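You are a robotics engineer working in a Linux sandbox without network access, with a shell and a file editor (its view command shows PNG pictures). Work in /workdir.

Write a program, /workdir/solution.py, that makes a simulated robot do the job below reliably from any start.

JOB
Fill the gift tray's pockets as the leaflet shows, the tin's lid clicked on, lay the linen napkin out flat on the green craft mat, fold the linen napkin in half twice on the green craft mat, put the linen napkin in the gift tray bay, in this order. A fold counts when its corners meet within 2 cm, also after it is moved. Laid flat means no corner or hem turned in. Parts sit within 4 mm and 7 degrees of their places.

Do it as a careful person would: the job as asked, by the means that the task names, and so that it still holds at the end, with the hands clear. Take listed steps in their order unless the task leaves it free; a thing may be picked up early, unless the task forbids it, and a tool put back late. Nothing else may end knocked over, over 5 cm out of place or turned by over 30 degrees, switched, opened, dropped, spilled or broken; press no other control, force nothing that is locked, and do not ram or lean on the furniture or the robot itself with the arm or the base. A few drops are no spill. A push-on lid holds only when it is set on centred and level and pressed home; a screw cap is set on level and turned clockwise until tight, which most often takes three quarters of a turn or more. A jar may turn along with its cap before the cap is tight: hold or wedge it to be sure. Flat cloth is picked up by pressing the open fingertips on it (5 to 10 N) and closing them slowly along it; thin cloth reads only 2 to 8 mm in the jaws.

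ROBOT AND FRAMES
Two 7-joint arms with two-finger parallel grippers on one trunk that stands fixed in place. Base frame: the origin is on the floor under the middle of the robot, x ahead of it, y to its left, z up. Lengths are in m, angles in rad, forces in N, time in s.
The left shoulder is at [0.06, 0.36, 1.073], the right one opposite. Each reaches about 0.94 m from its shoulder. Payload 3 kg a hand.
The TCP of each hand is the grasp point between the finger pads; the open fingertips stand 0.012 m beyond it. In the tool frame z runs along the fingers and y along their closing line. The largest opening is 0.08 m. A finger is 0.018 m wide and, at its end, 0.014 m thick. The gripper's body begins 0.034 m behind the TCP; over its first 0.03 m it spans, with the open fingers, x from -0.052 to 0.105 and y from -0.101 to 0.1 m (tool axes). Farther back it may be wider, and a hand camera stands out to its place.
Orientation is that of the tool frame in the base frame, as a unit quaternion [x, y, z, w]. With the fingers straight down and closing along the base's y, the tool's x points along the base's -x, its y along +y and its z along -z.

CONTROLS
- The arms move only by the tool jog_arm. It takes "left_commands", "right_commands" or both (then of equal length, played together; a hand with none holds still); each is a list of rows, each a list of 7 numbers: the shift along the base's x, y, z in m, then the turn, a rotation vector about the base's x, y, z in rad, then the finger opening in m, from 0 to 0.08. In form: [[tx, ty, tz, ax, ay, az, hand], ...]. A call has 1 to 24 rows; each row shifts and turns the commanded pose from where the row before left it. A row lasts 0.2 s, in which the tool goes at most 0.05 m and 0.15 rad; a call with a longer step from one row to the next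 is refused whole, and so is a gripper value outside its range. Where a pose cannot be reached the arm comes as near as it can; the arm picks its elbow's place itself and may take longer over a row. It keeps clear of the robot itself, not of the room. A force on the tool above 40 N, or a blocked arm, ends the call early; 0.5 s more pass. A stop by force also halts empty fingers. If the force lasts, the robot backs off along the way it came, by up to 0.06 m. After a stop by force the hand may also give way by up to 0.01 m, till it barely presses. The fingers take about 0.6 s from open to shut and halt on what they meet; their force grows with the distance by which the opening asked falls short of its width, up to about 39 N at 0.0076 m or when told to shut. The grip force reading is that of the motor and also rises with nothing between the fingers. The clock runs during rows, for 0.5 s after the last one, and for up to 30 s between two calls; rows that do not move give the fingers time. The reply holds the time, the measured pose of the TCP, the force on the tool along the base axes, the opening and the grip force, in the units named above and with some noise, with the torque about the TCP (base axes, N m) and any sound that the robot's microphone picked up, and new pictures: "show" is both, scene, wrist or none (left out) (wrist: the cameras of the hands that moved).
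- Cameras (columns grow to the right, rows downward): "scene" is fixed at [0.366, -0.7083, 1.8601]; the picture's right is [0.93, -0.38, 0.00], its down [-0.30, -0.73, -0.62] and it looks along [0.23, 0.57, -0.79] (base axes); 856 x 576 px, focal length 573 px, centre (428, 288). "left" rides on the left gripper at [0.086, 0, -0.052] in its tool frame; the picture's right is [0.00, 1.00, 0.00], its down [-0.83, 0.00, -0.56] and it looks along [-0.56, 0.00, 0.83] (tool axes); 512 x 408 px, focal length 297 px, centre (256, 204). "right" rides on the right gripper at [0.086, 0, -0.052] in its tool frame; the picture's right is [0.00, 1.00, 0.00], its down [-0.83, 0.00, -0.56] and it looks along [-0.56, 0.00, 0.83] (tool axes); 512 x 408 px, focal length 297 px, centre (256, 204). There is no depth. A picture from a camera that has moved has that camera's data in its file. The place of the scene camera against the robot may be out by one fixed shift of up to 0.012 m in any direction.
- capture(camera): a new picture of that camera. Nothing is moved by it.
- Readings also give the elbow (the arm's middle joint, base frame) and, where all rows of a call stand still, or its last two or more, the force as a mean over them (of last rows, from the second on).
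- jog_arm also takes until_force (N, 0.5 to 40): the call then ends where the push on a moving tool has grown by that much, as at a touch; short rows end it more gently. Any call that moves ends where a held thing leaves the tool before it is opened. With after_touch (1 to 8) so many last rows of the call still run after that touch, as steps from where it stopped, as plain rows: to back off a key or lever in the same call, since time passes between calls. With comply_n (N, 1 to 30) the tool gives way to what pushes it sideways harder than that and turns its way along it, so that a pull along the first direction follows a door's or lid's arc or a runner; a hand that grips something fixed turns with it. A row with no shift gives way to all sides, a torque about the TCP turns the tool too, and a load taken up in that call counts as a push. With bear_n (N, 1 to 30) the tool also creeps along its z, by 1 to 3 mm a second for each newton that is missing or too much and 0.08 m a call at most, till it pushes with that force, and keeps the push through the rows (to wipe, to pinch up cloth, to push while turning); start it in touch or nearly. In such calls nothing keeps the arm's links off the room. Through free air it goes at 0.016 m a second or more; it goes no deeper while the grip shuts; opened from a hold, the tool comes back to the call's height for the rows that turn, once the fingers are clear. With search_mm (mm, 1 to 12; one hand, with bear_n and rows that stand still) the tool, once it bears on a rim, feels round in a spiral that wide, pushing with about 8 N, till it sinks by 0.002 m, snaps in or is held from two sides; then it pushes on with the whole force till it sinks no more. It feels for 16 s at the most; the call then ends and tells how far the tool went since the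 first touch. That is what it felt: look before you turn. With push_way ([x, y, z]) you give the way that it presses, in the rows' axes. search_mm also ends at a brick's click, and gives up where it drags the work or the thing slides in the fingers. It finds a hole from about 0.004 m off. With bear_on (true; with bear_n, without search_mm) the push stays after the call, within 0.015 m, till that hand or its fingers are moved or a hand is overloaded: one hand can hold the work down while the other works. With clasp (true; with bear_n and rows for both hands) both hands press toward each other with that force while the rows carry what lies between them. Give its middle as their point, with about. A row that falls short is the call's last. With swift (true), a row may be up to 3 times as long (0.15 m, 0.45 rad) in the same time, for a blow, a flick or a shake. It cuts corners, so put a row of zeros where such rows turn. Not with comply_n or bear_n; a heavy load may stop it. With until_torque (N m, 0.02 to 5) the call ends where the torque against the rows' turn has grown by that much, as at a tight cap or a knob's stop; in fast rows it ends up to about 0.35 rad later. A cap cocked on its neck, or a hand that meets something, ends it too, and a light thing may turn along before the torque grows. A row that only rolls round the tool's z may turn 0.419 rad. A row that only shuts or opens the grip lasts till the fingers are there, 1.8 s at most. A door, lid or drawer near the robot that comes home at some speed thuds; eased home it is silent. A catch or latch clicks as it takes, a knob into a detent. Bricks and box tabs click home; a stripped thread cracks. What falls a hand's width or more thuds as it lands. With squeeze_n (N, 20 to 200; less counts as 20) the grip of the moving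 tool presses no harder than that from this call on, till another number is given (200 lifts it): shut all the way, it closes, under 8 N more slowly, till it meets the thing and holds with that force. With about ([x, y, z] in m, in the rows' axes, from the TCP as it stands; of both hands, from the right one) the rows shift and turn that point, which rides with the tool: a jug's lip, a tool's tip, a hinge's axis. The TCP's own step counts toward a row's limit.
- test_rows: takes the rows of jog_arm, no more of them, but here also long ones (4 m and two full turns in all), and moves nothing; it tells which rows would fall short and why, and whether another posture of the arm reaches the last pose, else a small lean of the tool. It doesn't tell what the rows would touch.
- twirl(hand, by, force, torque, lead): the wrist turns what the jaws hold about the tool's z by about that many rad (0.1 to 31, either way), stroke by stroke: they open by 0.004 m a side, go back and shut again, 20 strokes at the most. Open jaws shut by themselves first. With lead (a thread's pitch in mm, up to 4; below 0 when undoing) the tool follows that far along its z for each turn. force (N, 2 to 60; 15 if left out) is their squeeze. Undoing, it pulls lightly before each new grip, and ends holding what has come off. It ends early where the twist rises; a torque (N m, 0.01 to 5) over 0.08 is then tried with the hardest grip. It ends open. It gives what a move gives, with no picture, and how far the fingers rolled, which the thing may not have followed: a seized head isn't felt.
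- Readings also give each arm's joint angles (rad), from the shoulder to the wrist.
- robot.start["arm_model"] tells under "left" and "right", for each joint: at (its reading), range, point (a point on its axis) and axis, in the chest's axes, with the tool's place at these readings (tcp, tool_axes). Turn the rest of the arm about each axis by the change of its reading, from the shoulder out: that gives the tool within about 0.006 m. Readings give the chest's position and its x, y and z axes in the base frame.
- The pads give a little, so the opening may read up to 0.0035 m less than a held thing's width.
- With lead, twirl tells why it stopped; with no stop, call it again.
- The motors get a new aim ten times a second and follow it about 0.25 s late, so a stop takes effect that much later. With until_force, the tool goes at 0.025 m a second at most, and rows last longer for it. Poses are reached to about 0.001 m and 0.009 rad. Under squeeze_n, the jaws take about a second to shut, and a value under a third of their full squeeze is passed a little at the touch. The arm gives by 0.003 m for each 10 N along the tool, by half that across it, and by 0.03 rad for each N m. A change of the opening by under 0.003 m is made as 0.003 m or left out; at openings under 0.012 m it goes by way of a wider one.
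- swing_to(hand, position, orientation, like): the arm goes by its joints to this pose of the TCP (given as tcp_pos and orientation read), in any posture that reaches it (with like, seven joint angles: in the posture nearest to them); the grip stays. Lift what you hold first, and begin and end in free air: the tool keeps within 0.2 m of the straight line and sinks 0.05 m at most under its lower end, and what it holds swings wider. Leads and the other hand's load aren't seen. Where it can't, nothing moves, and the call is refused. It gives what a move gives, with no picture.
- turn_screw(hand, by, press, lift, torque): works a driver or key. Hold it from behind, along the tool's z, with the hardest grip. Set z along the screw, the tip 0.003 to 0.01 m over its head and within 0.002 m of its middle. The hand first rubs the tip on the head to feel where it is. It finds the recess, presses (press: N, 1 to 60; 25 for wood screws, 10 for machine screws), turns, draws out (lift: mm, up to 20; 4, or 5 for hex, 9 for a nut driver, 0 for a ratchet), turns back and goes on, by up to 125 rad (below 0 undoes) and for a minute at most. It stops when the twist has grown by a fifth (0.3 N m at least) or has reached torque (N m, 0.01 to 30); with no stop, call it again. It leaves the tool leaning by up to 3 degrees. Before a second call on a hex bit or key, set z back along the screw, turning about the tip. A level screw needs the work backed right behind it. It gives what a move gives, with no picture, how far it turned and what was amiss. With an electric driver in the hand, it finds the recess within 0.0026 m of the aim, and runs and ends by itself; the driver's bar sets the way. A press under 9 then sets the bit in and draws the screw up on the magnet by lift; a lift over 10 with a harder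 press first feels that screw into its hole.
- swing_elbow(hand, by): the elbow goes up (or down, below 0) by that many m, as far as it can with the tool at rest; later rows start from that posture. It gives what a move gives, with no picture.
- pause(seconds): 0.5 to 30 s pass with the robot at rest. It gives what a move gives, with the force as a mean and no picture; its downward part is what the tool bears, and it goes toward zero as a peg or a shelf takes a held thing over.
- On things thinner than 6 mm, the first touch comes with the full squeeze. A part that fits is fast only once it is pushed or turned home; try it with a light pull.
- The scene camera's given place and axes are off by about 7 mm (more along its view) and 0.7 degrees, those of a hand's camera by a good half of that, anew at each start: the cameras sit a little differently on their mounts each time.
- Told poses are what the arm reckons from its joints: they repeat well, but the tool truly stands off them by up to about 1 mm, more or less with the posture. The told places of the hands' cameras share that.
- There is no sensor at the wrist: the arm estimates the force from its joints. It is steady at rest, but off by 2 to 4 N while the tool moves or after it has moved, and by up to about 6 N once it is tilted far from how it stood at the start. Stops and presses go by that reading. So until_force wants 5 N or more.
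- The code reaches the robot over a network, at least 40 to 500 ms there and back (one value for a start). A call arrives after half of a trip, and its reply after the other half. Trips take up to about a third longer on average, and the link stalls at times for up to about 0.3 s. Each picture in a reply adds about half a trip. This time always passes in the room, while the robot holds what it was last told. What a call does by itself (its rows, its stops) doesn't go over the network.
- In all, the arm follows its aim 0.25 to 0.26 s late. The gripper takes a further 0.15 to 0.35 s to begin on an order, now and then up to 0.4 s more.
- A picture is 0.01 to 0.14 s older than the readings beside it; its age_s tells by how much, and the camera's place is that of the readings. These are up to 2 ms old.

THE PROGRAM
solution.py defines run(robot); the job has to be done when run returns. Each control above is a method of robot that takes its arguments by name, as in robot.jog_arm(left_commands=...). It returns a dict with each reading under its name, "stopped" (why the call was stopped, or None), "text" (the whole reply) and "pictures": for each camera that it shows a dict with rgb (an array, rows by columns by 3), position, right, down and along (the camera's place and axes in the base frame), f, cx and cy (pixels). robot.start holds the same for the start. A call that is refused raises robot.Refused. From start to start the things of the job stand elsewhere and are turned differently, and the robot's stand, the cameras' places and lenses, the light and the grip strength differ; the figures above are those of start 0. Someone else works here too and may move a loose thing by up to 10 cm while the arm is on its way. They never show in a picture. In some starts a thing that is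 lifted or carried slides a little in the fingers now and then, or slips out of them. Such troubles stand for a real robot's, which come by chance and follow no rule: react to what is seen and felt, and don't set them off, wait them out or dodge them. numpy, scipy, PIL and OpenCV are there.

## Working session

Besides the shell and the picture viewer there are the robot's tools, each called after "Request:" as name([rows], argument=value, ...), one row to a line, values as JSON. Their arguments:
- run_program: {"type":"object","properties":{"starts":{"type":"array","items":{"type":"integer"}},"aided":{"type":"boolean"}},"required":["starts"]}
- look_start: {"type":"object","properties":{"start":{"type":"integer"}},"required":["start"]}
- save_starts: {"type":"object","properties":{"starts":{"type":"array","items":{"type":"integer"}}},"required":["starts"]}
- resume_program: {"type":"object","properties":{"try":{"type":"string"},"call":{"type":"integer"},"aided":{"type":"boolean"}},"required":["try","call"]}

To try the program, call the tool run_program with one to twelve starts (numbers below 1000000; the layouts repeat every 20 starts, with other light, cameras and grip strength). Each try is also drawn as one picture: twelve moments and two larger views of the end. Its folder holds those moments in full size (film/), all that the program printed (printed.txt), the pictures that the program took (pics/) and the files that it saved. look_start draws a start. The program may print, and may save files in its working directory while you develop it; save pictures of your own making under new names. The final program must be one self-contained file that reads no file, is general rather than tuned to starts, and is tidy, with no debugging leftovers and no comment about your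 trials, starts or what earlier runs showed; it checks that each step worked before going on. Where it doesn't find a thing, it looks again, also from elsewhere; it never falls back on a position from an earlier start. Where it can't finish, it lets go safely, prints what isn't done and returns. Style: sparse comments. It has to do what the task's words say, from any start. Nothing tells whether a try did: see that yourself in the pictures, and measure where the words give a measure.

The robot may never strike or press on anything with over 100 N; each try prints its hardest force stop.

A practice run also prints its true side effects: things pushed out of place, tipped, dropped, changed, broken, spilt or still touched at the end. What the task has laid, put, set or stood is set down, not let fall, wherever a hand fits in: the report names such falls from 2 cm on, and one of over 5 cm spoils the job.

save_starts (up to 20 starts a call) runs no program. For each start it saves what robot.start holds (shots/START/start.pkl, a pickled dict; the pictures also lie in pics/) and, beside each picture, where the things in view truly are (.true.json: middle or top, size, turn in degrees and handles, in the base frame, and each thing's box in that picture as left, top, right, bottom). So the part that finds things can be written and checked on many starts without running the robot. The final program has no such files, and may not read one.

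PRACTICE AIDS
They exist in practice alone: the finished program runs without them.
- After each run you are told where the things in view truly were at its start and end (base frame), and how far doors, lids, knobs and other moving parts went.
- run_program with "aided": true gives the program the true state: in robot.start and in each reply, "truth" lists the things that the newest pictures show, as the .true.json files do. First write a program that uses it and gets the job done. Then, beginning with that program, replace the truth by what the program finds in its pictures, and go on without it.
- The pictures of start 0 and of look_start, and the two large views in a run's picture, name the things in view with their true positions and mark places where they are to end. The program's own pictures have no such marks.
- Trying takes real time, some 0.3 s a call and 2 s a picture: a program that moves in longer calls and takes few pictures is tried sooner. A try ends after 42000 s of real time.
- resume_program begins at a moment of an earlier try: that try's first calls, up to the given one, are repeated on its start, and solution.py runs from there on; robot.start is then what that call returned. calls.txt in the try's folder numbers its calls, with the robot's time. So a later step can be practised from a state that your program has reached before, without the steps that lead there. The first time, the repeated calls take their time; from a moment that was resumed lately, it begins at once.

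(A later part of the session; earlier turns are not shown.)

View /workdir/v/sc0.png

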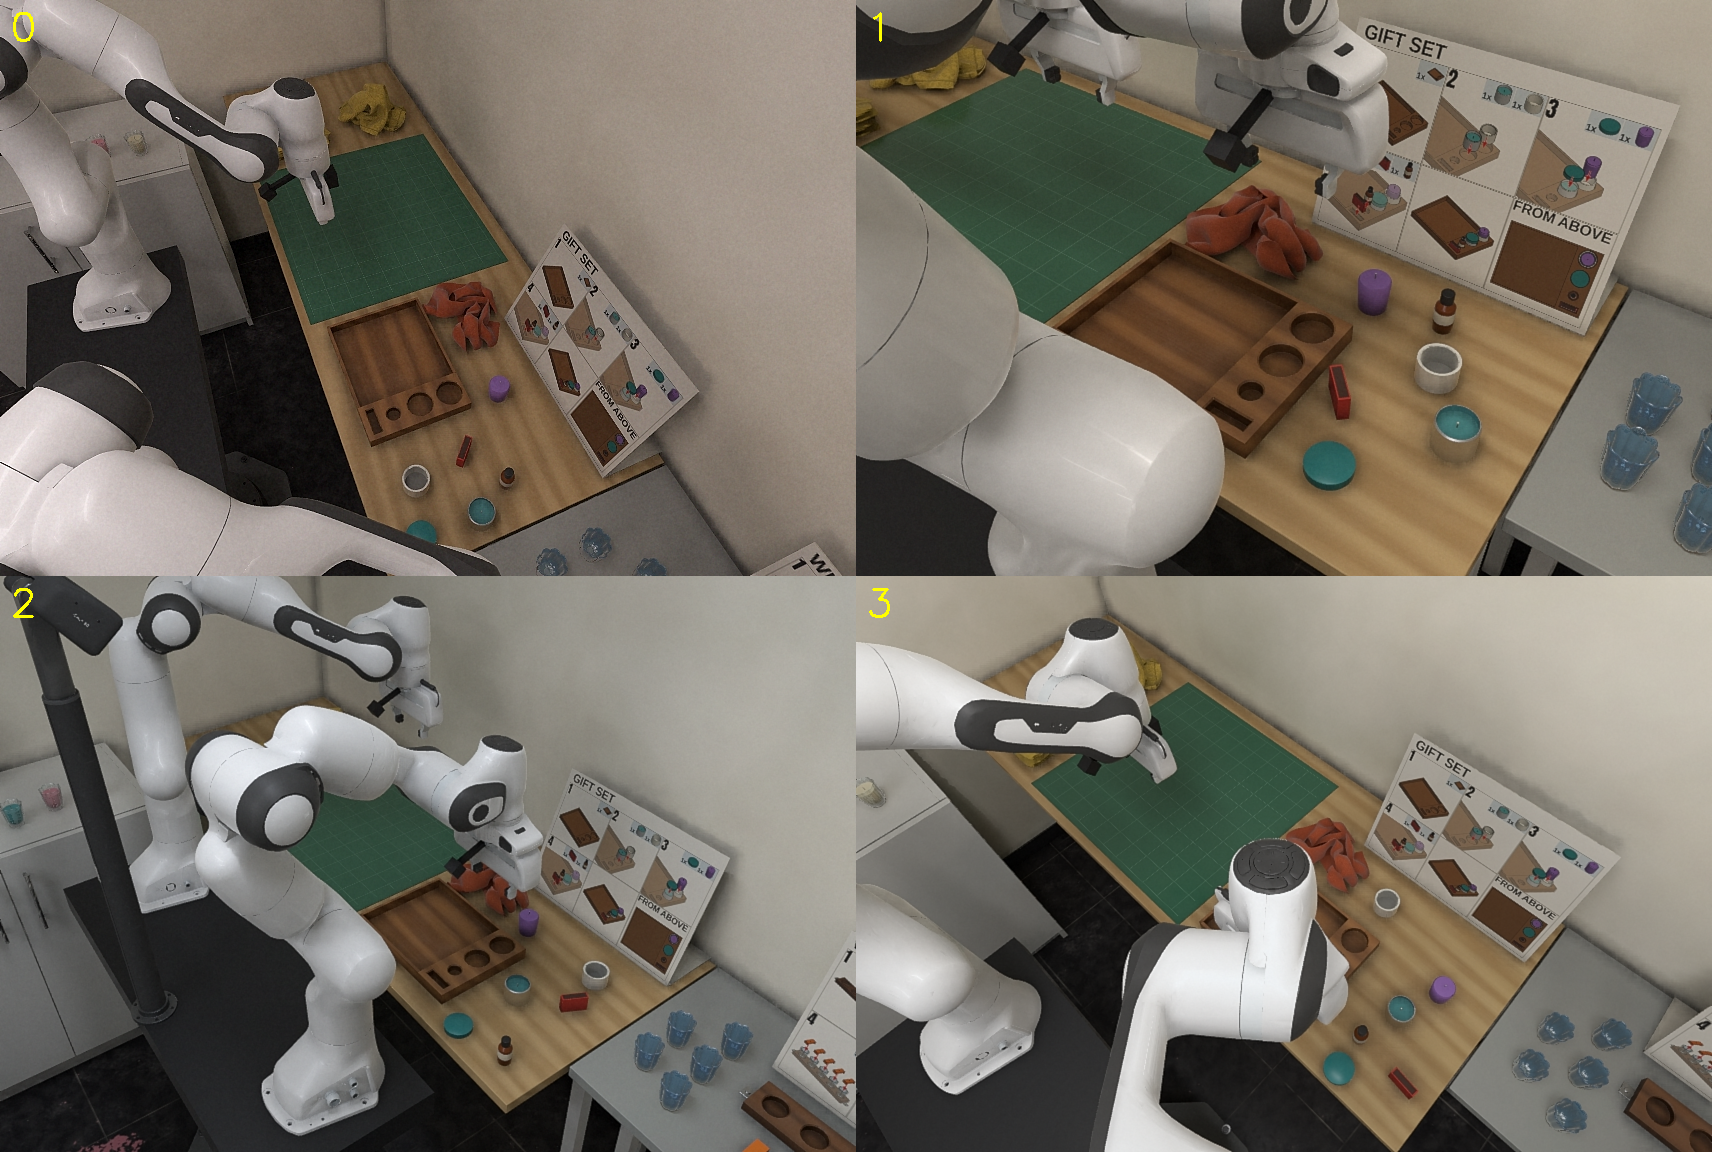

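View /workdir/v/sc1.png

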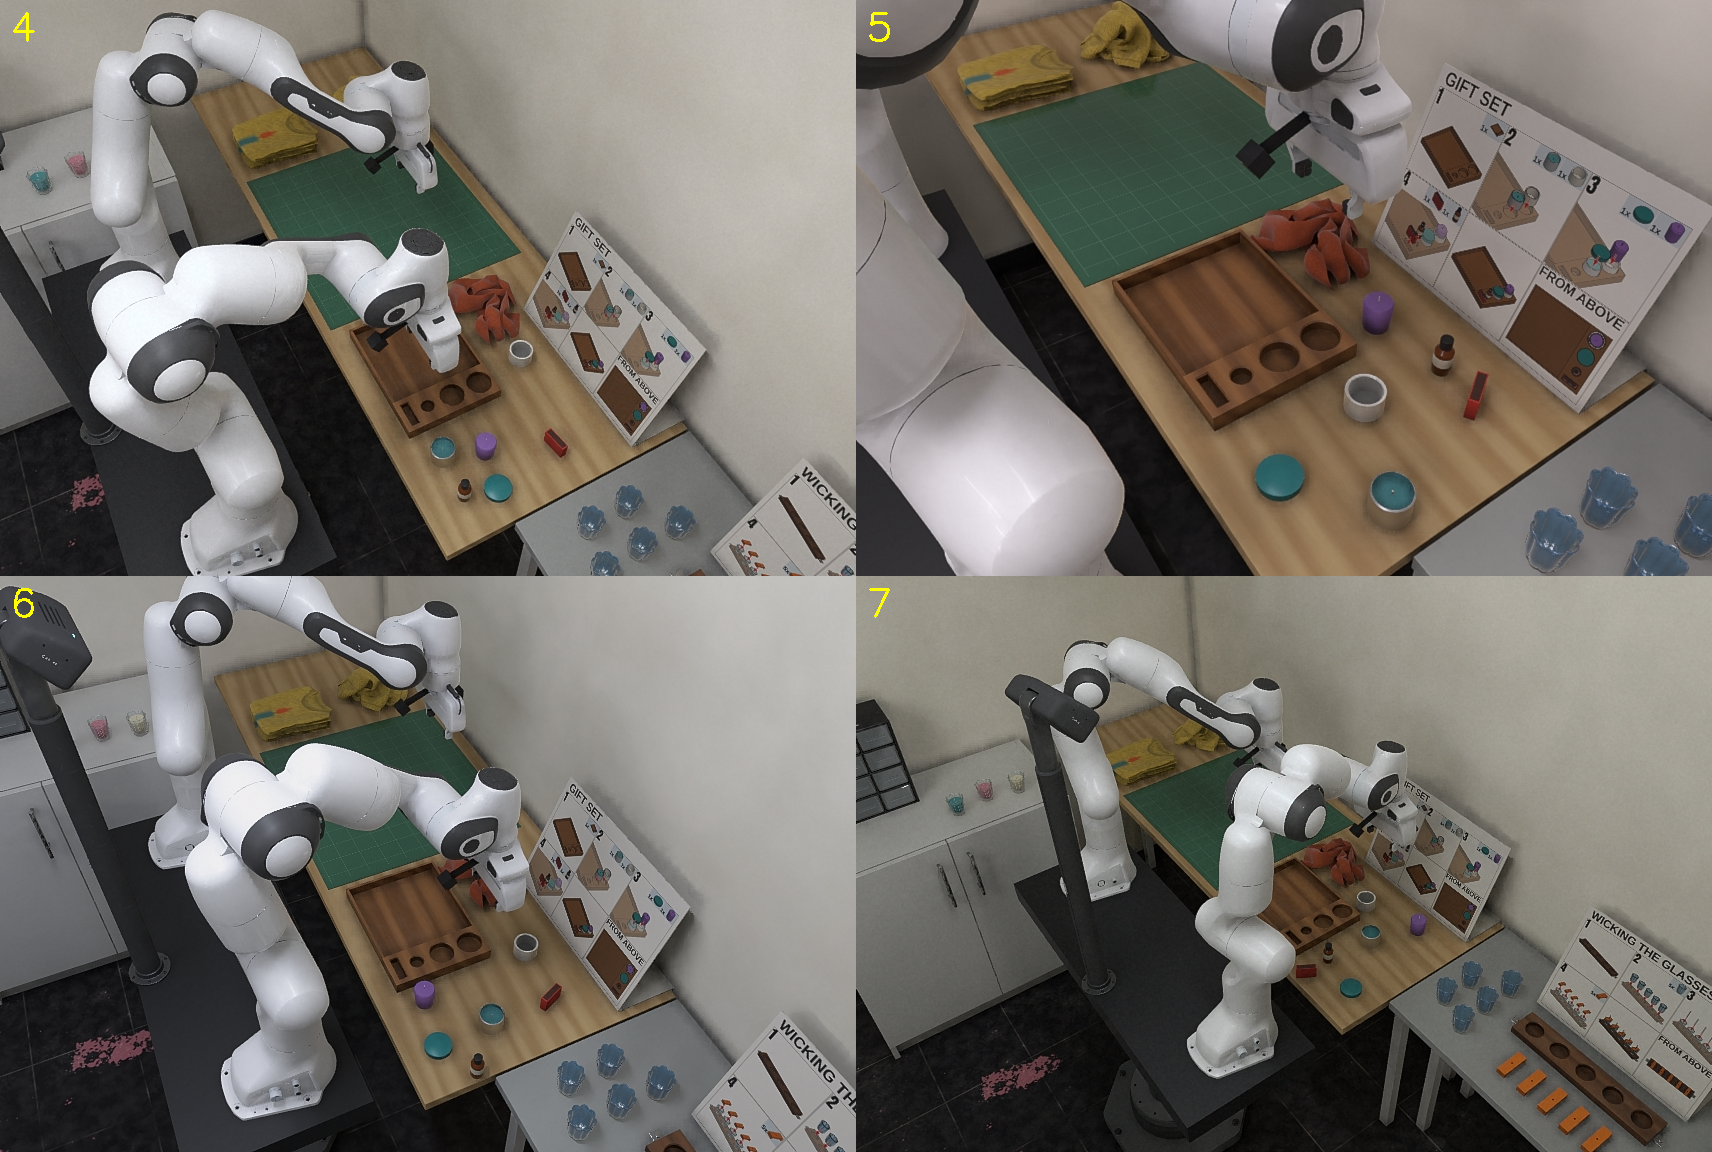

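```bash
cd /workdir; python3 -c "
import json,pickle,numpy as np
for s in range(20):
    t=json.load(open(f'shots/{s}/pics/000_scene.true.json'))['things']
    d=pickle.load(open(f'shots/{s}/start.pkl','rb'))
    print('==',s,d['left_tcp_pos'],d['right_tcp_pos'],d['pictures']['scene']['position'],d['pictures']['scene']['f'],d['chest position'])
    for x in t:
        if x['name'] in('blue flower glass','centring bar'): continue
        if x['name']=='linen napkin': print('   nap',x['centre'],x['top_z'],x['lies_open']); continue
        print('  ',x['name'],x.get('centre',x.get('top')),x.get('size'),x.get('yaw'))
" | head -230
```

```text
== 0 [0.5045, 0.2239, 1.0019] [0.4455, -0.7401, 1.0078] [ 0.366  -0.7083  1.8601] 573.1 [-0.0, 0.0001, 1.0731]
   votive cup [0.508, -0.338, 0.757] [0.053, 0.053, 0.034] 92.0
   candle tin [0.596, -0.443, 0.76] [0.052, 0.052, 0.04] -38.0
   sealed scent vial [0.672, -0.404, 0.771] [0.027, 0.027, 0.062] 170.0
   matchbox [0.62, -0.319, 0.758] [0.053, 0.015, 0.036] -134.0
   votive candle [0.746, -0.225, 0.765] [0.044, 0.044, 0.05] -175.0
   tin lid [0.479, -0.434, 0.746] [0.057, 0.057, 0.012] 150.0
   nap [0.776, -0.015, 0.762] 0.808 0.22
   green craft mat [0.685, 0.4, 0.742] [0.58, 0.53] -90.0
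   gift tray bay [0.565, -0.043, 0.745] [0.216, 0.212] -90.0
== 1 [0.4825, 0.0552, 1.001] [0.4407, -0.2865, 1.0281] [-0.1066 -0.6705  1.4616] 791.3 [0.0, 0.0001, 1.0731]
   votive cup [0.532, -0.449, 0.757] [0.053, 0.053, 0.034] 90.0
   candle tin [0.453, -0.51, 0.76] [0.052, 0.052, 0.04] 160.0
   sealed scent vial [0.615, -0.415, 0.771] [0.027, 0.027, 0.062] -29.0
   matchbox [0.431, -0.372, 0.758] [0.053, 0.015, 0.036] -137.0
   votive candle [0.598, -0.321, 0.765] [0.044, 0.044, 0.05] -151.0
   tin lid [0.345, -0.414, 0.746] [0.057, 0.057, 0.012] -131.0
   nap [0.626, -0.115, 0.762] 0.808 0.22
   green craft mat [0.535, 0.3, 0.742] [0.58, 0.53] -90.0
   gift tray bay [0.415, -0.143, 0.745] [0.216, 0.212] -90.0
   wooden gift tray [0.415, -0.18, 0.754] [0.304, 0.226, 0.028] -90.0
   gift set leaflet [0.777, -0.363, 0.883] [0.42, 0.145, 0.287] -90.0
== 2 [0.5672, 0.1374, 1.0884] [0.4096, -0.3438, 1.0205] [-0.3709 -1.1934  1.9339] 791.3 [0.0002, -0.0, 1.073]
   votive cup [0.596, -0.469, 0.757] [0.053, 0.053, 0.034] -145.0
   candle tin [0.437, -0.406, 0.76] [0.052, 0.052, 0.04] 97.0
   sealed scent vial [0.311, -0.513, 0.771] [0.027, 0.027, 0.062] 58.0
   matchbox [0.507, -0.496, 0.758] [0.053, 0.015, 0.036] 152.0
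   votive candle [0.589, -0.272, 0.765] [0.044, 0.044, 0.05] -72.0
   tin lid [0.293, -0.398, 0.746] [0.057, 0.057, 0.012] 37.0
   nap [0.626, -0.114, 0.762] 0.808 0.22
   green craft mat [0.535, 0.3, 0.742] [0.58, 0.53] -90.0
   gift tray bay [0.415, -0.143, 0.745] [0.216, 0.212] -90.0
   wooden gift tray [0.415, -0.18, 0.754] [0.304, 0.226, 0.028] -90.0
   gift set leaflet [0.776, -0.36, 0.883] [0.42, 0.145, 0.287] -90.0
== 3 [0.5424, 0.433, 1.0233] [0.4055, -0.0625, 1.0859] [ 0.2469 -0.2441  1.7694] 525.4 [0.0, -0.0, 1.073]
   votive cup [0.761, -0.034, 0.757] [0.053, 0.053, 0.034] -99.0
   candle tin [0.593, -0.197, 0.76] [0.052, 0.052, 0.04] -96.0
   sealed scent vial [0.505, -0.171, 0.771] [0.027, 0.027, 0.062] -41.0
   matchbox [0.493, -0.279, 0.758] [0.053, 0.015, 0.036] -96.0
   votive candle [0.679, -0.232, 0.765] [0.044, 0.044, 0.05] -35.0
   tin lid [0.436, -0.179, 0.746] [0.057, 0.057, 0.012] 97.0
   nap [0.776, 0.136, 0.762] 0.808 0.22
   green craft mat [0.685, 0.55, 0.742] [0.58, 0.53] -90.0
   gift tray bay [0.565, 0.107, 0.745] [0.216, 0.212] -90.0
   wooden gift tray [0.565, 0.07, 0.754] [0.304, 0.226, 0.028] -90.0
== 4 [0.6522, 0.1412, 1.0043] [0.4503, -0.3028, 1.0163] [ 0.0363 -1.0885  2.2486] 791.3 [0.0, 0.0001, 1.073]
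   votive cup [0.721, -0.265, 0.757] [0.053, 0.053, 0.034] 170.0
   candle tin [0.444, -0.401, 0.76] [0.052, 0.052, 0.04] 67.0
   sealed scent vial [0.439, -0.499, 0.771] [0.027, 0.027, 0.062] -89.0
   matchbox [0.662, -0.492, 0.758] [0.053, 0.015, 0.036] 98.0
   votive candle [0.526, -0.434, 0.765] [0.044, 0.044, 0.05] 120.0
   tin lid [0.507, -0.518, 0.746] [0.057, 0.057, 0.012] -20.0
   nap [0.726, -0.115, 0.762] 0.808 0.22
   green craft mat [0.635, 0.3, 0.742] [0.58, 0.53] -90.0
   gift tray bay [0.515, -0.143, 0.745] [0.216, 0.212] -90.0
   wooden gift tray [0.515, -0.18, 0.754] [0.304, 0.226, 0.028] -90.0
== 5 [0.5143, 0.1981, 1.0829] [0.4838, -0.2006, 1.0265] [ 0.083  -0.7136  1.4799] 712.1 [0.0001, -0.0001, 1.0729]
   votive cup [0.483, -0.305, 0.757] [0.053, 0.053, 0.034] 3.0
   candle tin [0.415, -0.437, 0.76] [0.052, 0.052, 0.04] 149.0
   sealed scent vial [0.609, -0.315, 0.771] [0.027, 0.027, 0.062] -116.0
   matchbox [0.604, -0.382, 0.758] [0.053, 0.015, 0.036] -148.0
   votive candle [0.589, -0.201, 0.765] [0.044, 0.044, 0.05] 43.0
   tin lid [0.332, -0.335, 0.746] [0.057, 0.057, 0.012] -162.0
   nap [0.626, -0.015, 0.762] 0.808 0.22
   green craft mat [0.535, 0.4, 0.742] [0.58, 0.53] -90.0
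   gift tray bay [0.415, -0.043, 0.745] [0.216, 0.212] -90.0
   wooden gift tray [0.415, -0.08, 0.754] [0.304, 0.226, 0.028] -90.0
   gift set leaflet [0.776, -0.26, 0.883] [0.42, 0.145, 0.287] -90.0
== 6 [0.608, 0.1616, 1.0622] [0.5004, -0.2942, 0.9942] [-0.0586 -1.1922  2.1491] 791.3 [0.0, 0.0001, 1.073]
   votive cup [0.606, -0.3, 0.757] [0.053, 0.053, 0.034] 101.0
   candle tin [0.448, -0.435, 0.76] [0.052, 0.052, 0.04] -23.0
   sealed scent vial [0.37, -0.523, 0.771] [0.027, 0.027, 0.062] -58.0
   matchbox [0.588, -0.438, 0.758] [0.053, 0.015, 0.036] 23.0
   votive candle [0.346, -0.327, 0.765] [0.044, 0.044, 0.05] 159.0
   tin lid [0.326, -0.438, 0.746] [0.057, 0.057, 0.012] -118.0
   nap [0.626, -0.064, 0.762] 0.808 0.22
   green craft mat [0.535, 0.35, 0.742] [0.58, 0.53] -90.0
   gift tray bay [0.415, -0.093, 0.745] [0.216, 0.212] -90.0
   wooden gift tray [0.415, -0.13, 0.754] [0.304, 0.226, 0.028] -90.0
   gift set leaflet [0.776, -0.31, 0.883] [0.42, 0.145, 0.287] -90.0
== 7 [0.4968, 0.1637, 1.0355] [0.5921, -0.22, 1.0062] [-0.5817 -1.362   2.3349] 791.3 [0.0001, -0.0002, 1.0731]
   votive cup [0.58, -0.196, 0.757] [0.053, 0.053, 0.034] -76.0
   candle tin [0.498, -0.309, 0.76] [0.052, 0.052, 0.04] -106.0
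   sealed scent vial [0.362, -0.294, 0.771] [0.027, 0.027, 0.062] -53.0
   matchbox [0.283, -0.301, 0.758] [0.053, 0.015, 0.036] -31.0
   votive candle [0.628, -0.358, 0.765] [0.044, 0.044, 0.05] 90.0
   tin lid [0.347, -0.407, 0.746] [0.057, 0.057, 0.012] 134.0
   nap [0.626, -0.014, 0.762] 0.808 0.22
   green craft mat [0.535, 0.4, 0.742] [0.58, 0.53] -90.0
   gift tray bay [0.415, -0.043, 0.745] [0.216, 0.212] -90.0
   gift set leaflet [0.776, -0.26, 0.883] [0.42, 0.145, 0.287] -90.0
   wooden gift tray [0.415, -0.08, 0.754] [0.304, 0.226, 0.028] -90.0
== 8 [0.6512, 0.2378, 1.0629] [0.5819, -0.2793, 0.9965] [ 0.0183 -1.2337  2.0056] 791.3 [-0.0002, 0.0001, 1.0731]
   votive cup [0.778, -0.318, 0.757] [0.053, 0.053, 0.034] 174.0
   candle tin [0.584, -0.365, 0.76] [0.052, 0.052, 0.04] -40.0
   sealed scent vial [0.519, -0.469, 0.771] [0.027, 0.027, 0.062] 91.0
   matchbox [0.461, -0.464, 0.758] [0.053, 0.015, 0.036] -105.0
   votive candle [0.711, -0.451, 0.765] [0.044, 0.044, 0.05] -81.0
   tin lid [0.48, -0.34, 0.746] [0.057, 0.057, 0.012] 174.0
   nap [0.776, -0.065, 0.762] 0.808 0.22
   green craft mat [0.685, 0.35, 0.742] [0.58, 0.53] -90.0
   gift tray bay [0.565, -0.093, 0.745] [0.216, 0.212] -90.0
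   wooden gift tray [0.565, -0.13, 0.754] [0.304, 0.226, 0.028] -90.0
   gift set leaflet [0.925, -0.302, 0.883] [0.42, 0.145, 0.287] -90.0
== 9 [0.6437, 0.1803, 1.0487] [0.4988, -0.2137, 0.9944] [ 0.3487 -0.7338  1.5957] 564.6 [0.0, -0.0002, 1.073]
   votive cup [0.63, -0.471, 0.757] [0.053, 0.053, 0.034] 68.0
   candle tin [0.646, -0.353, 0.76] [0.052, 0.052, 0.04] 168.0
   sealed scent vial [0.698, -0.198, 0.771] [0.027, 0.027, 0.062] -1.0
   matchbox [0.352, -0.392, 0.758] [0.053, 0.015, 0.036] 131.0
   votive candle [0.627, -0.232, 0.765] [0.044, 0.044, 0.05] -11.0
   tin lid [0.474, -0.409, 0.746] [0.057, 0.057, 0.012] 142.0
   nap [0.676, -0.064, 0.762] 0.808 0.22
   green craft mat [0.585, 0.35, 0.742] [0.58, 0.53] -90.0
   gift tray bay [0.465, -0.093, 0.745] [0.216, 0.212] -90.0
   wooden gift tray [0.465, -0.13, 0.754] [0.304, 0.226, 0.028] -90.0
   gift set leaflet [0.826, -0.31, 0.883] [0.42, 0.145, 0.287] -90.0
== 10 [0.4718, 0.2329, 0.9857] [0.5518, -0.1617, 1.0091] [-0.1183 -0.7861  1.7235] 791.3 [-0.0, 0.0, 1.073]
   votive cup [0.674, -0.354, 0.757] [0.053, 0.053, 0.034] -152.0
   candle tin [0.466, -0.235, 0.76] [0.052, 0.052, 0.04] 153.0
   sealed scent vial [0.683, -0.142, 0.771] [0.027, 0.027, 0.062] 180.0
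   matchbox [0.672, -0.209, 0.758] [0.053, 0.015, 0.036] 166.0
   votive candle [0.471, -0.322, 0.765] [0.044, 0.044, 0.05] 105.0
   tin lid [0.365, -0.192, 0.746] [0.057, 0.057, 0.012] -157.0
   nap [0.676, 0.085, 0.762] 0.808 0.22
   green craft mat [0.585, 0.5, 0.742] [0.58, 0.53] -90.0
   gift tray bay [0.465, 0.057, 0.745] [0.216, 0.212] -90.0
   wooden gift tray [0.465, 0.02, 0.754] [0.304, 0.226, 0.028] -90.0
   gift set leaflet [0.823, -0.152, 0.883] [0.42, 0.145, 0.287] -89.0
== 11 [0.4782, 0.2186, 1.0223] [0.5694, -0.2033, 0.9887] [ 0.0979 -0.6864  1.4348] 734.4 [-0.0002, 0.0001, 1.0731]
   votive cup [0.45, -0.353, 0.757] [0.053, 0.053, 0.034] -11.0
   candle tin [0.664, -0.33, 0.76] [0.052, 0.052, 0.04] -89.0
   sealed scent vial [0.585, -0.439, 0.771] [0.027, 0.027, 0.062] -143.0
   matchbox [0.475, -0.431, 0.758] [0.053, 0.015, 0.036] 53.0
   votive candle [0.704, -0.15, 0.765] [0.044, 0.044, 0.05] -119.0
   tin lid [0.574, -0.312, 0.746] [0.057, 0.057, 0.012] -103.0
   nap [0.726, -0.014, 0.762] 0.808 0.22
   green craft mat [0.635, 0.4, 0.742] [0.58, 0.53] -90.0
   gift tray bay [0.515, -0.043, 0.745] [0.216, 0.212] -90.0
   wooden gift tray [0.515, -0.08, 0.754] [0.304, 0.226, 0.028] -90.0
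   gift set leaflet [0.876, -0.26, 0.883] [0.42, 0.145, 0.287] -90.0
== 12 [0.5613, 0.2581, 1.0586] [0.5896, -0.2763, 1.0504] [-0.0192  0.9077  1.4249] 539.8 [0.0, 0.0002, 1.0731]
   votive cup [0.615, -0.387, 0.757] [0.053, 0.053, 0.034] 175.0
   candle tin [0.465, -0.332, 0.76] [0.052, 0.052, 0.04] -68.0
   sealed scent vial [0.626, -0.306, 0.771] [0.027, 0.027, 0.062] 48.0
   matchbox [0.388, -0.43, 0.758] [0.053, 0.015, 0.036] 153.0
   votive candle [0.582, -0.183, 0.765] [0.044, 0.044, 0.05] 57.0
   tin lid [0.34, -0.334, 0.746] [0.057, 0.057, 0.012] 102.0
   nap [0.626, -0.015, 0.762] 0.808 0.22
   green craft mat [0.535, 0.4, 0.742] [0.58, 0.53] -90.0
   gift tray bay [0.415, -0.043, 0.745] [0.216, 0.212] -90.0
   gift set leaflet [0.776, -0.26, 0.883] [0.42, 0.145, 0.287] -90.0
   wooden gift tray [0.415, -0.08, 0.754] [0.304, 0.226, 0.028] -90.0
== 13 [0.5546, 0.3562, 0.9852] [0.6297, -0.1465, 0.9944] [0.0812 0.3062 1.8933] 620.4 [-0.0003, -0.0001, 1.0731]
   votive cup [0.565, -0.218, 0.757] [0.053, 0.053, 0.034] -53.0
   candle tin [0.458, -0.227, 0.76] [0.052, 0.052, 0.04] 63.0
   sealed scent vial [0.587, -0.102, 0.771] [0.027, 0.027, 0.062] 136.0
   matchbox [0.332, -0.257, 0.758] [0.053, 0.015, 0.036] 76.0
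   votive candle [0.576, 0.0, 0.765] [0.044, 0.044, 0.05] -36.0
   tin lid [0.366, -0.16, 0.746] [0.057, 0.057, 0.012] -17.0
   nap [0.626, 0.135, 0.762] 0.808 0.22
   green craft mat [0.535, 0.55, 0.742] [0.58, 0.53] -90.0
   gift tray bay [0.415, 0.107, 0.745] [0.216, 0.212] -90.0
   gift set leaflet [0.776, -0.11, 0.883] [0.42, 0.145, 0.287] -90.0
   wooden gift tray [0.415, 0.07, 0.754] [0.304, 0.226, 0.028] -90.0
== 14 [0.568, 0.2035, 1.0897] [0.6045, -0.2814, 0.995] [-0.0564 -1.4552  1.5912] 791.3 [-0.0001, -0.0001, 1.0728]
   votive cup [0.675, -0.334, 0.757] [0.053, 0.053, 0.034] 25.0
   candle tin [0.345, -0.412, 0.76] [0.052, 0.052, 0.04] 135.0
   sealed scent vial [0.638, -0.412, 0.771] [0.027, 0.027, 0.062] 144.0
   matchbox [0.48, -0.37, 0.758] [0.053, 0.015, 0.036] -15.0
   votive candle [0.617, -0.218, 0.765] [0.044, 0.044, 0.05] 87.0
   tin lid [0.561, -0.339, 0.746] [0.057, 0.057, 0.012] 86.0
   nap [0.676, -0.015, 0.762] 0.808 0.22
   green craft mat [0.585, 0.4, 0.742] [0.58, 0.53] -90.0
   gift tray bay [0.465, -0.043, 0.745] [0.216, 0.212] -90.0
   gift set leaflet [0.826, -0.26, 0.883] [0.42, 0.145, 0.287] -90.0
   wooden gift tray [0.465, -0.08, 0.754] [0.304, 0.226, 0.028] -90.0
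== 15 [0.6053, 0.1941, 1.0828] [0.4809, -0.2229, 1.0728] [ 0.0072 -1.1677  2.1194] 791.3 [-0.0, -0.0, 1.0731]
   votive cup [0.466, -0.45, 0.757] [0.053, 0.053, 0.034] 9.0
   candle tin [0.503, -0.354, 0.76] [0.052, 0.052, 0.04] -104.0
   sealed scent vial [0.683, -0.47, 0.771] [0.027, 0.027, 0.062] -79.0
   matchbox [0.768, -0.427, 0.758] [0.053, 0.015, 0.036] -46.0
   votive candle [0.673, -0.346, 0.765] [0.044, 0.044, 0.05] 93.0
   tin lid [0.59, -0.479, 0.746] [0.057, 0.057, 0.012] 149.0
   nap [0.776, -0.065, 0.762] 0.808 0.22
   green craft mat [0.685, 0.35, 0.742] [0.58, 0.53] -90.0
   gift tray bay [0.565, -0.093, 0.745] [0.216, 0.212] -90.0
   wooden gift tray [0.565, -0.13, 0.754] [0.304, 0.226, 0.028] -90.0
== 16 [0.6344, 0.2862, 1.0479] [0.4961, -0.2771, 1.0092] [0.0188 0.7819 1.5403] 591.3 [-0.0001, 0.0002, 1.0729]
   votive cup [0.663, -0.329, 0.757] [0.053, 0.053, 0.034] 79.0
   candle tin [0.739, -0.248, 0.76] [0.052, 0.052, 0.04] -163.0
   sealed scent vial [0.672, -0.235, 0.771] [0.027, 0.027, 0.062] 84.0
   matchbox [0.543, -0.327, 0.758] [0.053, 0.015, 0.036] 83.0
   votive candle [0.49, -0.42, 0.765] [0.044, 0.044, 0.05] 124.0
   tin lid [0.63, -0.446, 0.746] [0.057, 0.057, 0.012] -10.0
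   nap [0.726, -0.015, 0.762] 0.808 0.22
   green craft mat [0.635, 0.4, 0.742] [0.58, 0.53] -90.0
   gift tray bay [0.515, -0.043, 0.745] [0.216, 0.212] -90.0
   wooden gift tray [0.515, -0.08, 0.754] [0.304, 0.226, 0.028] -90.0
   gift set leaflet [0.876, -0.26, 0.883] [0.42, 0.145, 0.287] -90.0
== 17 [0.5786, 0.2273, 1.0855] [0.5713, -0.245, 1.069] [-0.0702 -1.1052  2.085 ] 791.3 [-0.0001, -0.0, 1.073]
   votive cup [0.607, -0.331, 0.757] [0.053, 0.053, 0.034] 149.0
   candle tin [0.523, -0.287, 0.76] [0.052, 0.052, 0.04] 176.0
   sealed scent vial [0.412, -0.292, 0.771] [0.027, 0.027, 0.062] -20.0
   matchbox [0.449, -0.441, 0.758] [0.053, 0.015, 0.036] 173.0
   votive candle [0.73, -0.154, 0.765] [0.044, 0.044, 0.05] 4.0
   tin lid [0.453, -0.376, 0.746] [0.057, 0.057, 0.012] 122.0
   nap [0.726, -0.015, 0.762] 0.808 0.22
   green craft mat [0.635, 0.4, 0.742] [0.58, 0.53] -90.0
   gift tray bay [0.515, -0.043, 0.745] [0.216, 0.212] -90.0
   wooden gift tray [0.515, -0.08, 0.754] [0.304, 0.226, 0.028] -90.0
   gift set leaflet [0.876, -0.26, 0.883] [0.42, 0.145, 0.287] -90.0
== 18 [0.602, 0.3055, 1.054] [0.5494, -0.2562, 1.0914] [-0.0362 -0.9518  2.2376] 791.3 [0.0001, -0.0, 1.073]
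   votive cup [0.675, -0.412, 0.757] [0.053, 0.053, 0.034] 21.0
   candle tin [0.546, -0.384, 0.76] [0.052, 0.052, 0.04] 129.0
   sealed scent vial [0.722, -0.335, 0.771] [0.027, 0.027, 0.062] 35.0
   matchbox [0.454, -0.38, 0.758] [0.053, 0.015, 0.036] 54.0
   votive candle [0.743, -0.209, 0.765] [0.044, 0.044, 0.05] -155.0
   tin lid [0.451, -0.288, 0.746] [0.057, 0.057, 0.012] 1.0
   nap [0.726, -0.015, 0.762] 0.808 0.22
   green craft mat [0.635, 0.4, 0.742] [0.58, 0.53] -90.0
   gift tray bay [0.515, -0.043, 0.745] [0.216, 0.212] -90.0
   wooden gift tray [0.515, -0.08, 0.754] [0.304, 0.226, 0.028] -90.0
   gift set leaflet [0.876, -0.26, 0.883] [0.42, 0.145, 0.287] -90.0
== 19 [0.4819, 0.0565, 1.0174] [0.5727, -0.3296, 1.0744] [ 0.1474 -0.8311  1.4702] 541.6 [-0.0001, 0.0001, 1.0729]
   votive cup [0.593, -0.288, 0.757] [0.053, 0.053, 0.034] 92.0
   candle tin [0.637, -0.479, 0.76] [0.052, 0.052, 0.04] -117.0
   sealed scent vial [0.417, -0.446, 0.771] [0.027, 0.027, 0.062] -58.0
   matchbox [0.33, -0.437, 0.758] [0.053, 0.015, 0.036] 160.0
   votive candle [0.518, -0.414, 0.765] [0.044, 0.044, 0.05] -129.0
   tin lid [0.314, -0.523, 0.746] [0.057, 0.057, 0.012] -100.0
```

```bash
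cd /workdir; python3 -c "
import pickle,cv2,numpy as np
ims=[]
for s in range(8,20):
    d=pickle.load(open(f'shots/{s}/start.pkl','rb'))
    im=d['pictures']['scene']['rgb'][:,:,::-1].copy()
    cv2.putText(im,str(s),(10,40),0,1.3,(0,255,255),2)
    ims.append(cv2.resize(im,(571,384),interpolation=cv2.INTER_AREA))
cv2.imwrite('v/a.png',np.vstack([np.hstack(ims[3*k:3*k+3]) for k in range(4)]))
d=pickle.load(open(f'shots/1/start.pkl','rb'))
im=d['pictures']['scene']['rgb'][:,:,::-1]
cv2.imwrite('v/b.png',cv2.resize(im[10:340,320:840],None,fx=2.6,fy=2.6,interpolation=cv2.INTER_CUBIC))
import json
for s in range(20):
    t=json.load(open(f'shots/{s}/pics/000_scene.true.json'))['things']
    m=[x for x in t if x['name']=='green craft mat'][0]['top']
    for x in t:
        if x['name']=='linen napkin': print(s,m,np.round(np.array(x['own_corners'])-[m[0],m[1],0],3).tolist())
names=set()
for s in range(20):
  for c in ('scene','left','right'):
    for x in json.load(open(f'shots/{s}/pics/000_{c}.true.json'))['things']:
        if x['name'] not in names: names.add(x['name']); print(s,x)
"
```

```text
0 [0.685, 0.4, 0.742] [[0.046, -0.512, 0.745], [0.155, -0.456, 0.741], [0.154, -0.435, 0.75], [-0.006, -0.35, 0.756]]
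1 [0.535, 0.3, 0.742] [[0.046, -0.512, 0.745], [0.155, -0.456, 0.741], [0.154, -0.435, 0.75], [-0.006, -0.35, 0.756]]
2 [0.535, 0.3, 0.742] [[0.047, -0.512, 0.745], [0.155, -0.456, 0.741], [0.154, -0.435, 0.75], [-0.006, -0.349, 0.756]]
3 [0.685, 0.55, 0.742] [[0.047, -0.512, 0.745], [0.155, -0.456, 0.741], [0.154, -0.435, 0.75], [-0.006, -0.349, 0.756]]
4 [0.635, 0.3, 0.742] [[0.046, -0.512, 0.745], [0.155, -0.456, 0.741], [0.154, -0.435, 0.75], [-0.006, -0.35, 0.756]]
5 [0.535, 0.4, 0.742] [[0.046, -0.512, 0.745], [0.155, -0.456, 0.741], [0.154, -0.435, 0.75], [-0.006, -0.35, 0.756]]
6 [0.535, 0.35, 0.742] [[0.047, -0.512, 0.745], [0.155, -0.456, 0.741], [0.154, -0.435, 0.75], [-0.006, -0.349, 0.756]]
7 [0.535, 0.4, 0.742] [[0.047, -0.512, 0.745], [0.155, -0.456, 0.741], [0.154, -0.435, 0.75], [-0.006, -0.349, 0.756]]
8 [0.685, 0.35, 0.742] [[0.046, -0.512, 0.745], [0.155, -0.456, 0.741], [0.154, -0.435, 0.75], [-0.006, -0.35, 0.756]]
9 [0.585, 0.35, 0.742] [[0.047, -0.512, 0.745], [0.155, -0.456, 0.741], [0.154, -0.435, 0.75], [-0.006, -0.349, 0.756]]
10 [0.585, 0.5, 0.742] [[0.047, -0.512, 0.745], [0.155, -0.456, 0.741], [0.154, -0.435, 0.75], [-0.006, -0.35, 0.756]]
11 [0.635, 0.4, 0.742] [[0.047, -0.512, 0.745], [0.155, -0.456, 0.741], [0.154, -0.435, 0.75], [-0.006, -0.349, 0.756]]
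12 [0.535, 0.4, 0.742] [[0.046, -0.512, 0.745], [0.155, -0.456, 0.741], [0.154, -0.435, 0.75], [-0.006, -0.35, 0.756]]
13 [0.535, 0.55, 0.742] [[0.047, -0.512, 0.745], [0.155, -0.456, 0.741], [0.154, -0.435, 0.75], [-0.006, -0.35, 0.756]]
14 [0.585, 0.4, 0.742] [[0.046, -0.512, 0.745], [0.155, -0.456, 0.741], [0.154, -0.435, 0.75], [-0.006, -0.35, 0.756]]
15 [0.685, 0.35, 0.742] [[0.046, -0.512, 0.745], [0.155, -0.456, 0.741], [0.154, -0.435, 0.75], [-0.006, -0.35, 0.756]]
16 [0.635, 0.4, 0.742] [[0.046, -0.512, 0.745], [0.155, -0.456, 0.741], [0.154, -0.435, 0.75], [-0.006, -0.35, 0.756]]
17 [0.635, 0.4, 0.742] [[0.046, -0.512, 0.745], [0.155, -0.456, 0.741], [0.154, -0.435, 0.75], [-0.006, -0.35, 0.756]]
18 [0.635, 0.4, 0.742] [[0.046, -0.512, 0.745], [0.155, -0.456, 0.741], [0.154, -0.435, 0.75], [-0.006, -0.35, 0.756]]
19 [0.535, 0.3, 0.742] [[0.047, -0.512, 0.745], [0.155, -0.456, 0.741], [0.154, -0.435, 0.75], [-0.006, -0.349, 0.756]]
0 {'name': 'votive cup', 'centre': [0.508, -0.338, 0.757], 'size': [0.053, 0.053, 0.034], 'yaw': 92.0, 'tilt': 0, 'foot_top_z': [0.74, 0.774], 'box': [402, 465, 430, 498]}
0 {'name': 'candle tin', 'centre': [0.596, -0.443, 0.76], 'size': [0.052, 0.052, 0.04], 'yaw': -38.0, 'tilt': 0, 'foot_top_z': [0.74, 0.78], 'box': [466, 497, 496, 532]}
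0 {'name': 'sealed scent vial', 'centre': [0.672, -0.404, 0.771], 'size': [0.027, 0.027, 0.062], 'yaw': 170.0, 'tilt': 0, 'foot_top_z': [0.74, 0.802], 'box': [499, 467, 515, 490]}
0 {'name': 'matchbox', 'centre': [0.62, -0.319, 0.758], 'size': [0.053, 0.015, 0.036], 'yaw': -134.0, 'tilt': 0, 'foot_top_z': [0.74, 0.776], 'box': [456, 435, 472, 468]}
0 {'name': 'votive candle', 'centre': [0.746, -0.225, 0.765], 'size': [0.044, 0.044, 0.05], 'yaw': -175.0, 'tilt': 0, 'foot_top_z': [0.74, 0.79], 'box': [489, 376, 510, 403]}
0 {'name': 'tin lid', 'centre': [0.479, -0.434, 0.746], 'size': [0.057, 0.057, 0.012], 'yaw': 150.0, 'tilt': 0, 'foot_top_z': [0.74, 0.752], 'box': [406, 520, 437, 544]}
0 {'name': 'linen napkin', 'centre': [0.776, -0.015, 0.762], 'corners': [[0.84, -0.056, 0.741], [0.779, 0.093, 0.751], [0.679, 0.05, 0.756], [0.731, -0.112, 0.745]], 'top_z': 0.808, 'own_corners': [[0.731, -0.112, 0.745], [0.84, -0.056, 0.741], [0.839, -0.035, 0.75], [0.679, 0.05, 0.756]], 'lies_open': 0.22, 'box': [422, 282, 500, 353]}
0 {'name': 'green craft mat', 'top': [0.685, 0.4, 0.742], 'size': [0.58, 0.53], 'yaw': -90.0}
0 {'name': 'gift tray bay', 'top': [0.565, -0.043, 0.745], 'size': [0.216, 0.212], 'yaw': -90.0}
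0 {'name': 'blue flower glass', 'centre': [0.635, -0.66, 0.77], 'size': [0.052, 0.049, 0.06], 'yaw': -90.0, 'tilt': 0, 'foot_top_z': [0.74, 0.8]}
0 {'name': 'centring bar', 'centre': [0.65, -0.81, 0.747], 'size': [0.024, 0.076, 0.015], 'yaw': -90.0, 'tilt': 0, 'foot_top_z': [0.74, 0.755]}
1 {'name': 'wooden gift tray', 'centre': [0.415, -0.18, 0.754], 'size': [0.304, 0.226, 0.028], 'yaw': -90.0, 'tilt': 0, 'foot_top_z': [0.74, 0.768], 'box': [196, 238, 497, 459]}
1 {'name': 'gift set leaflet', 'centre': [0.777, -0.363, 0.883], 'size': [0.42, 0.145, 0.287], 'yaw': -90.0, 'tilt': 0, 'foot_top_z': [0.74, 1.027], 'box': [456, 16, 825, 337]}
```

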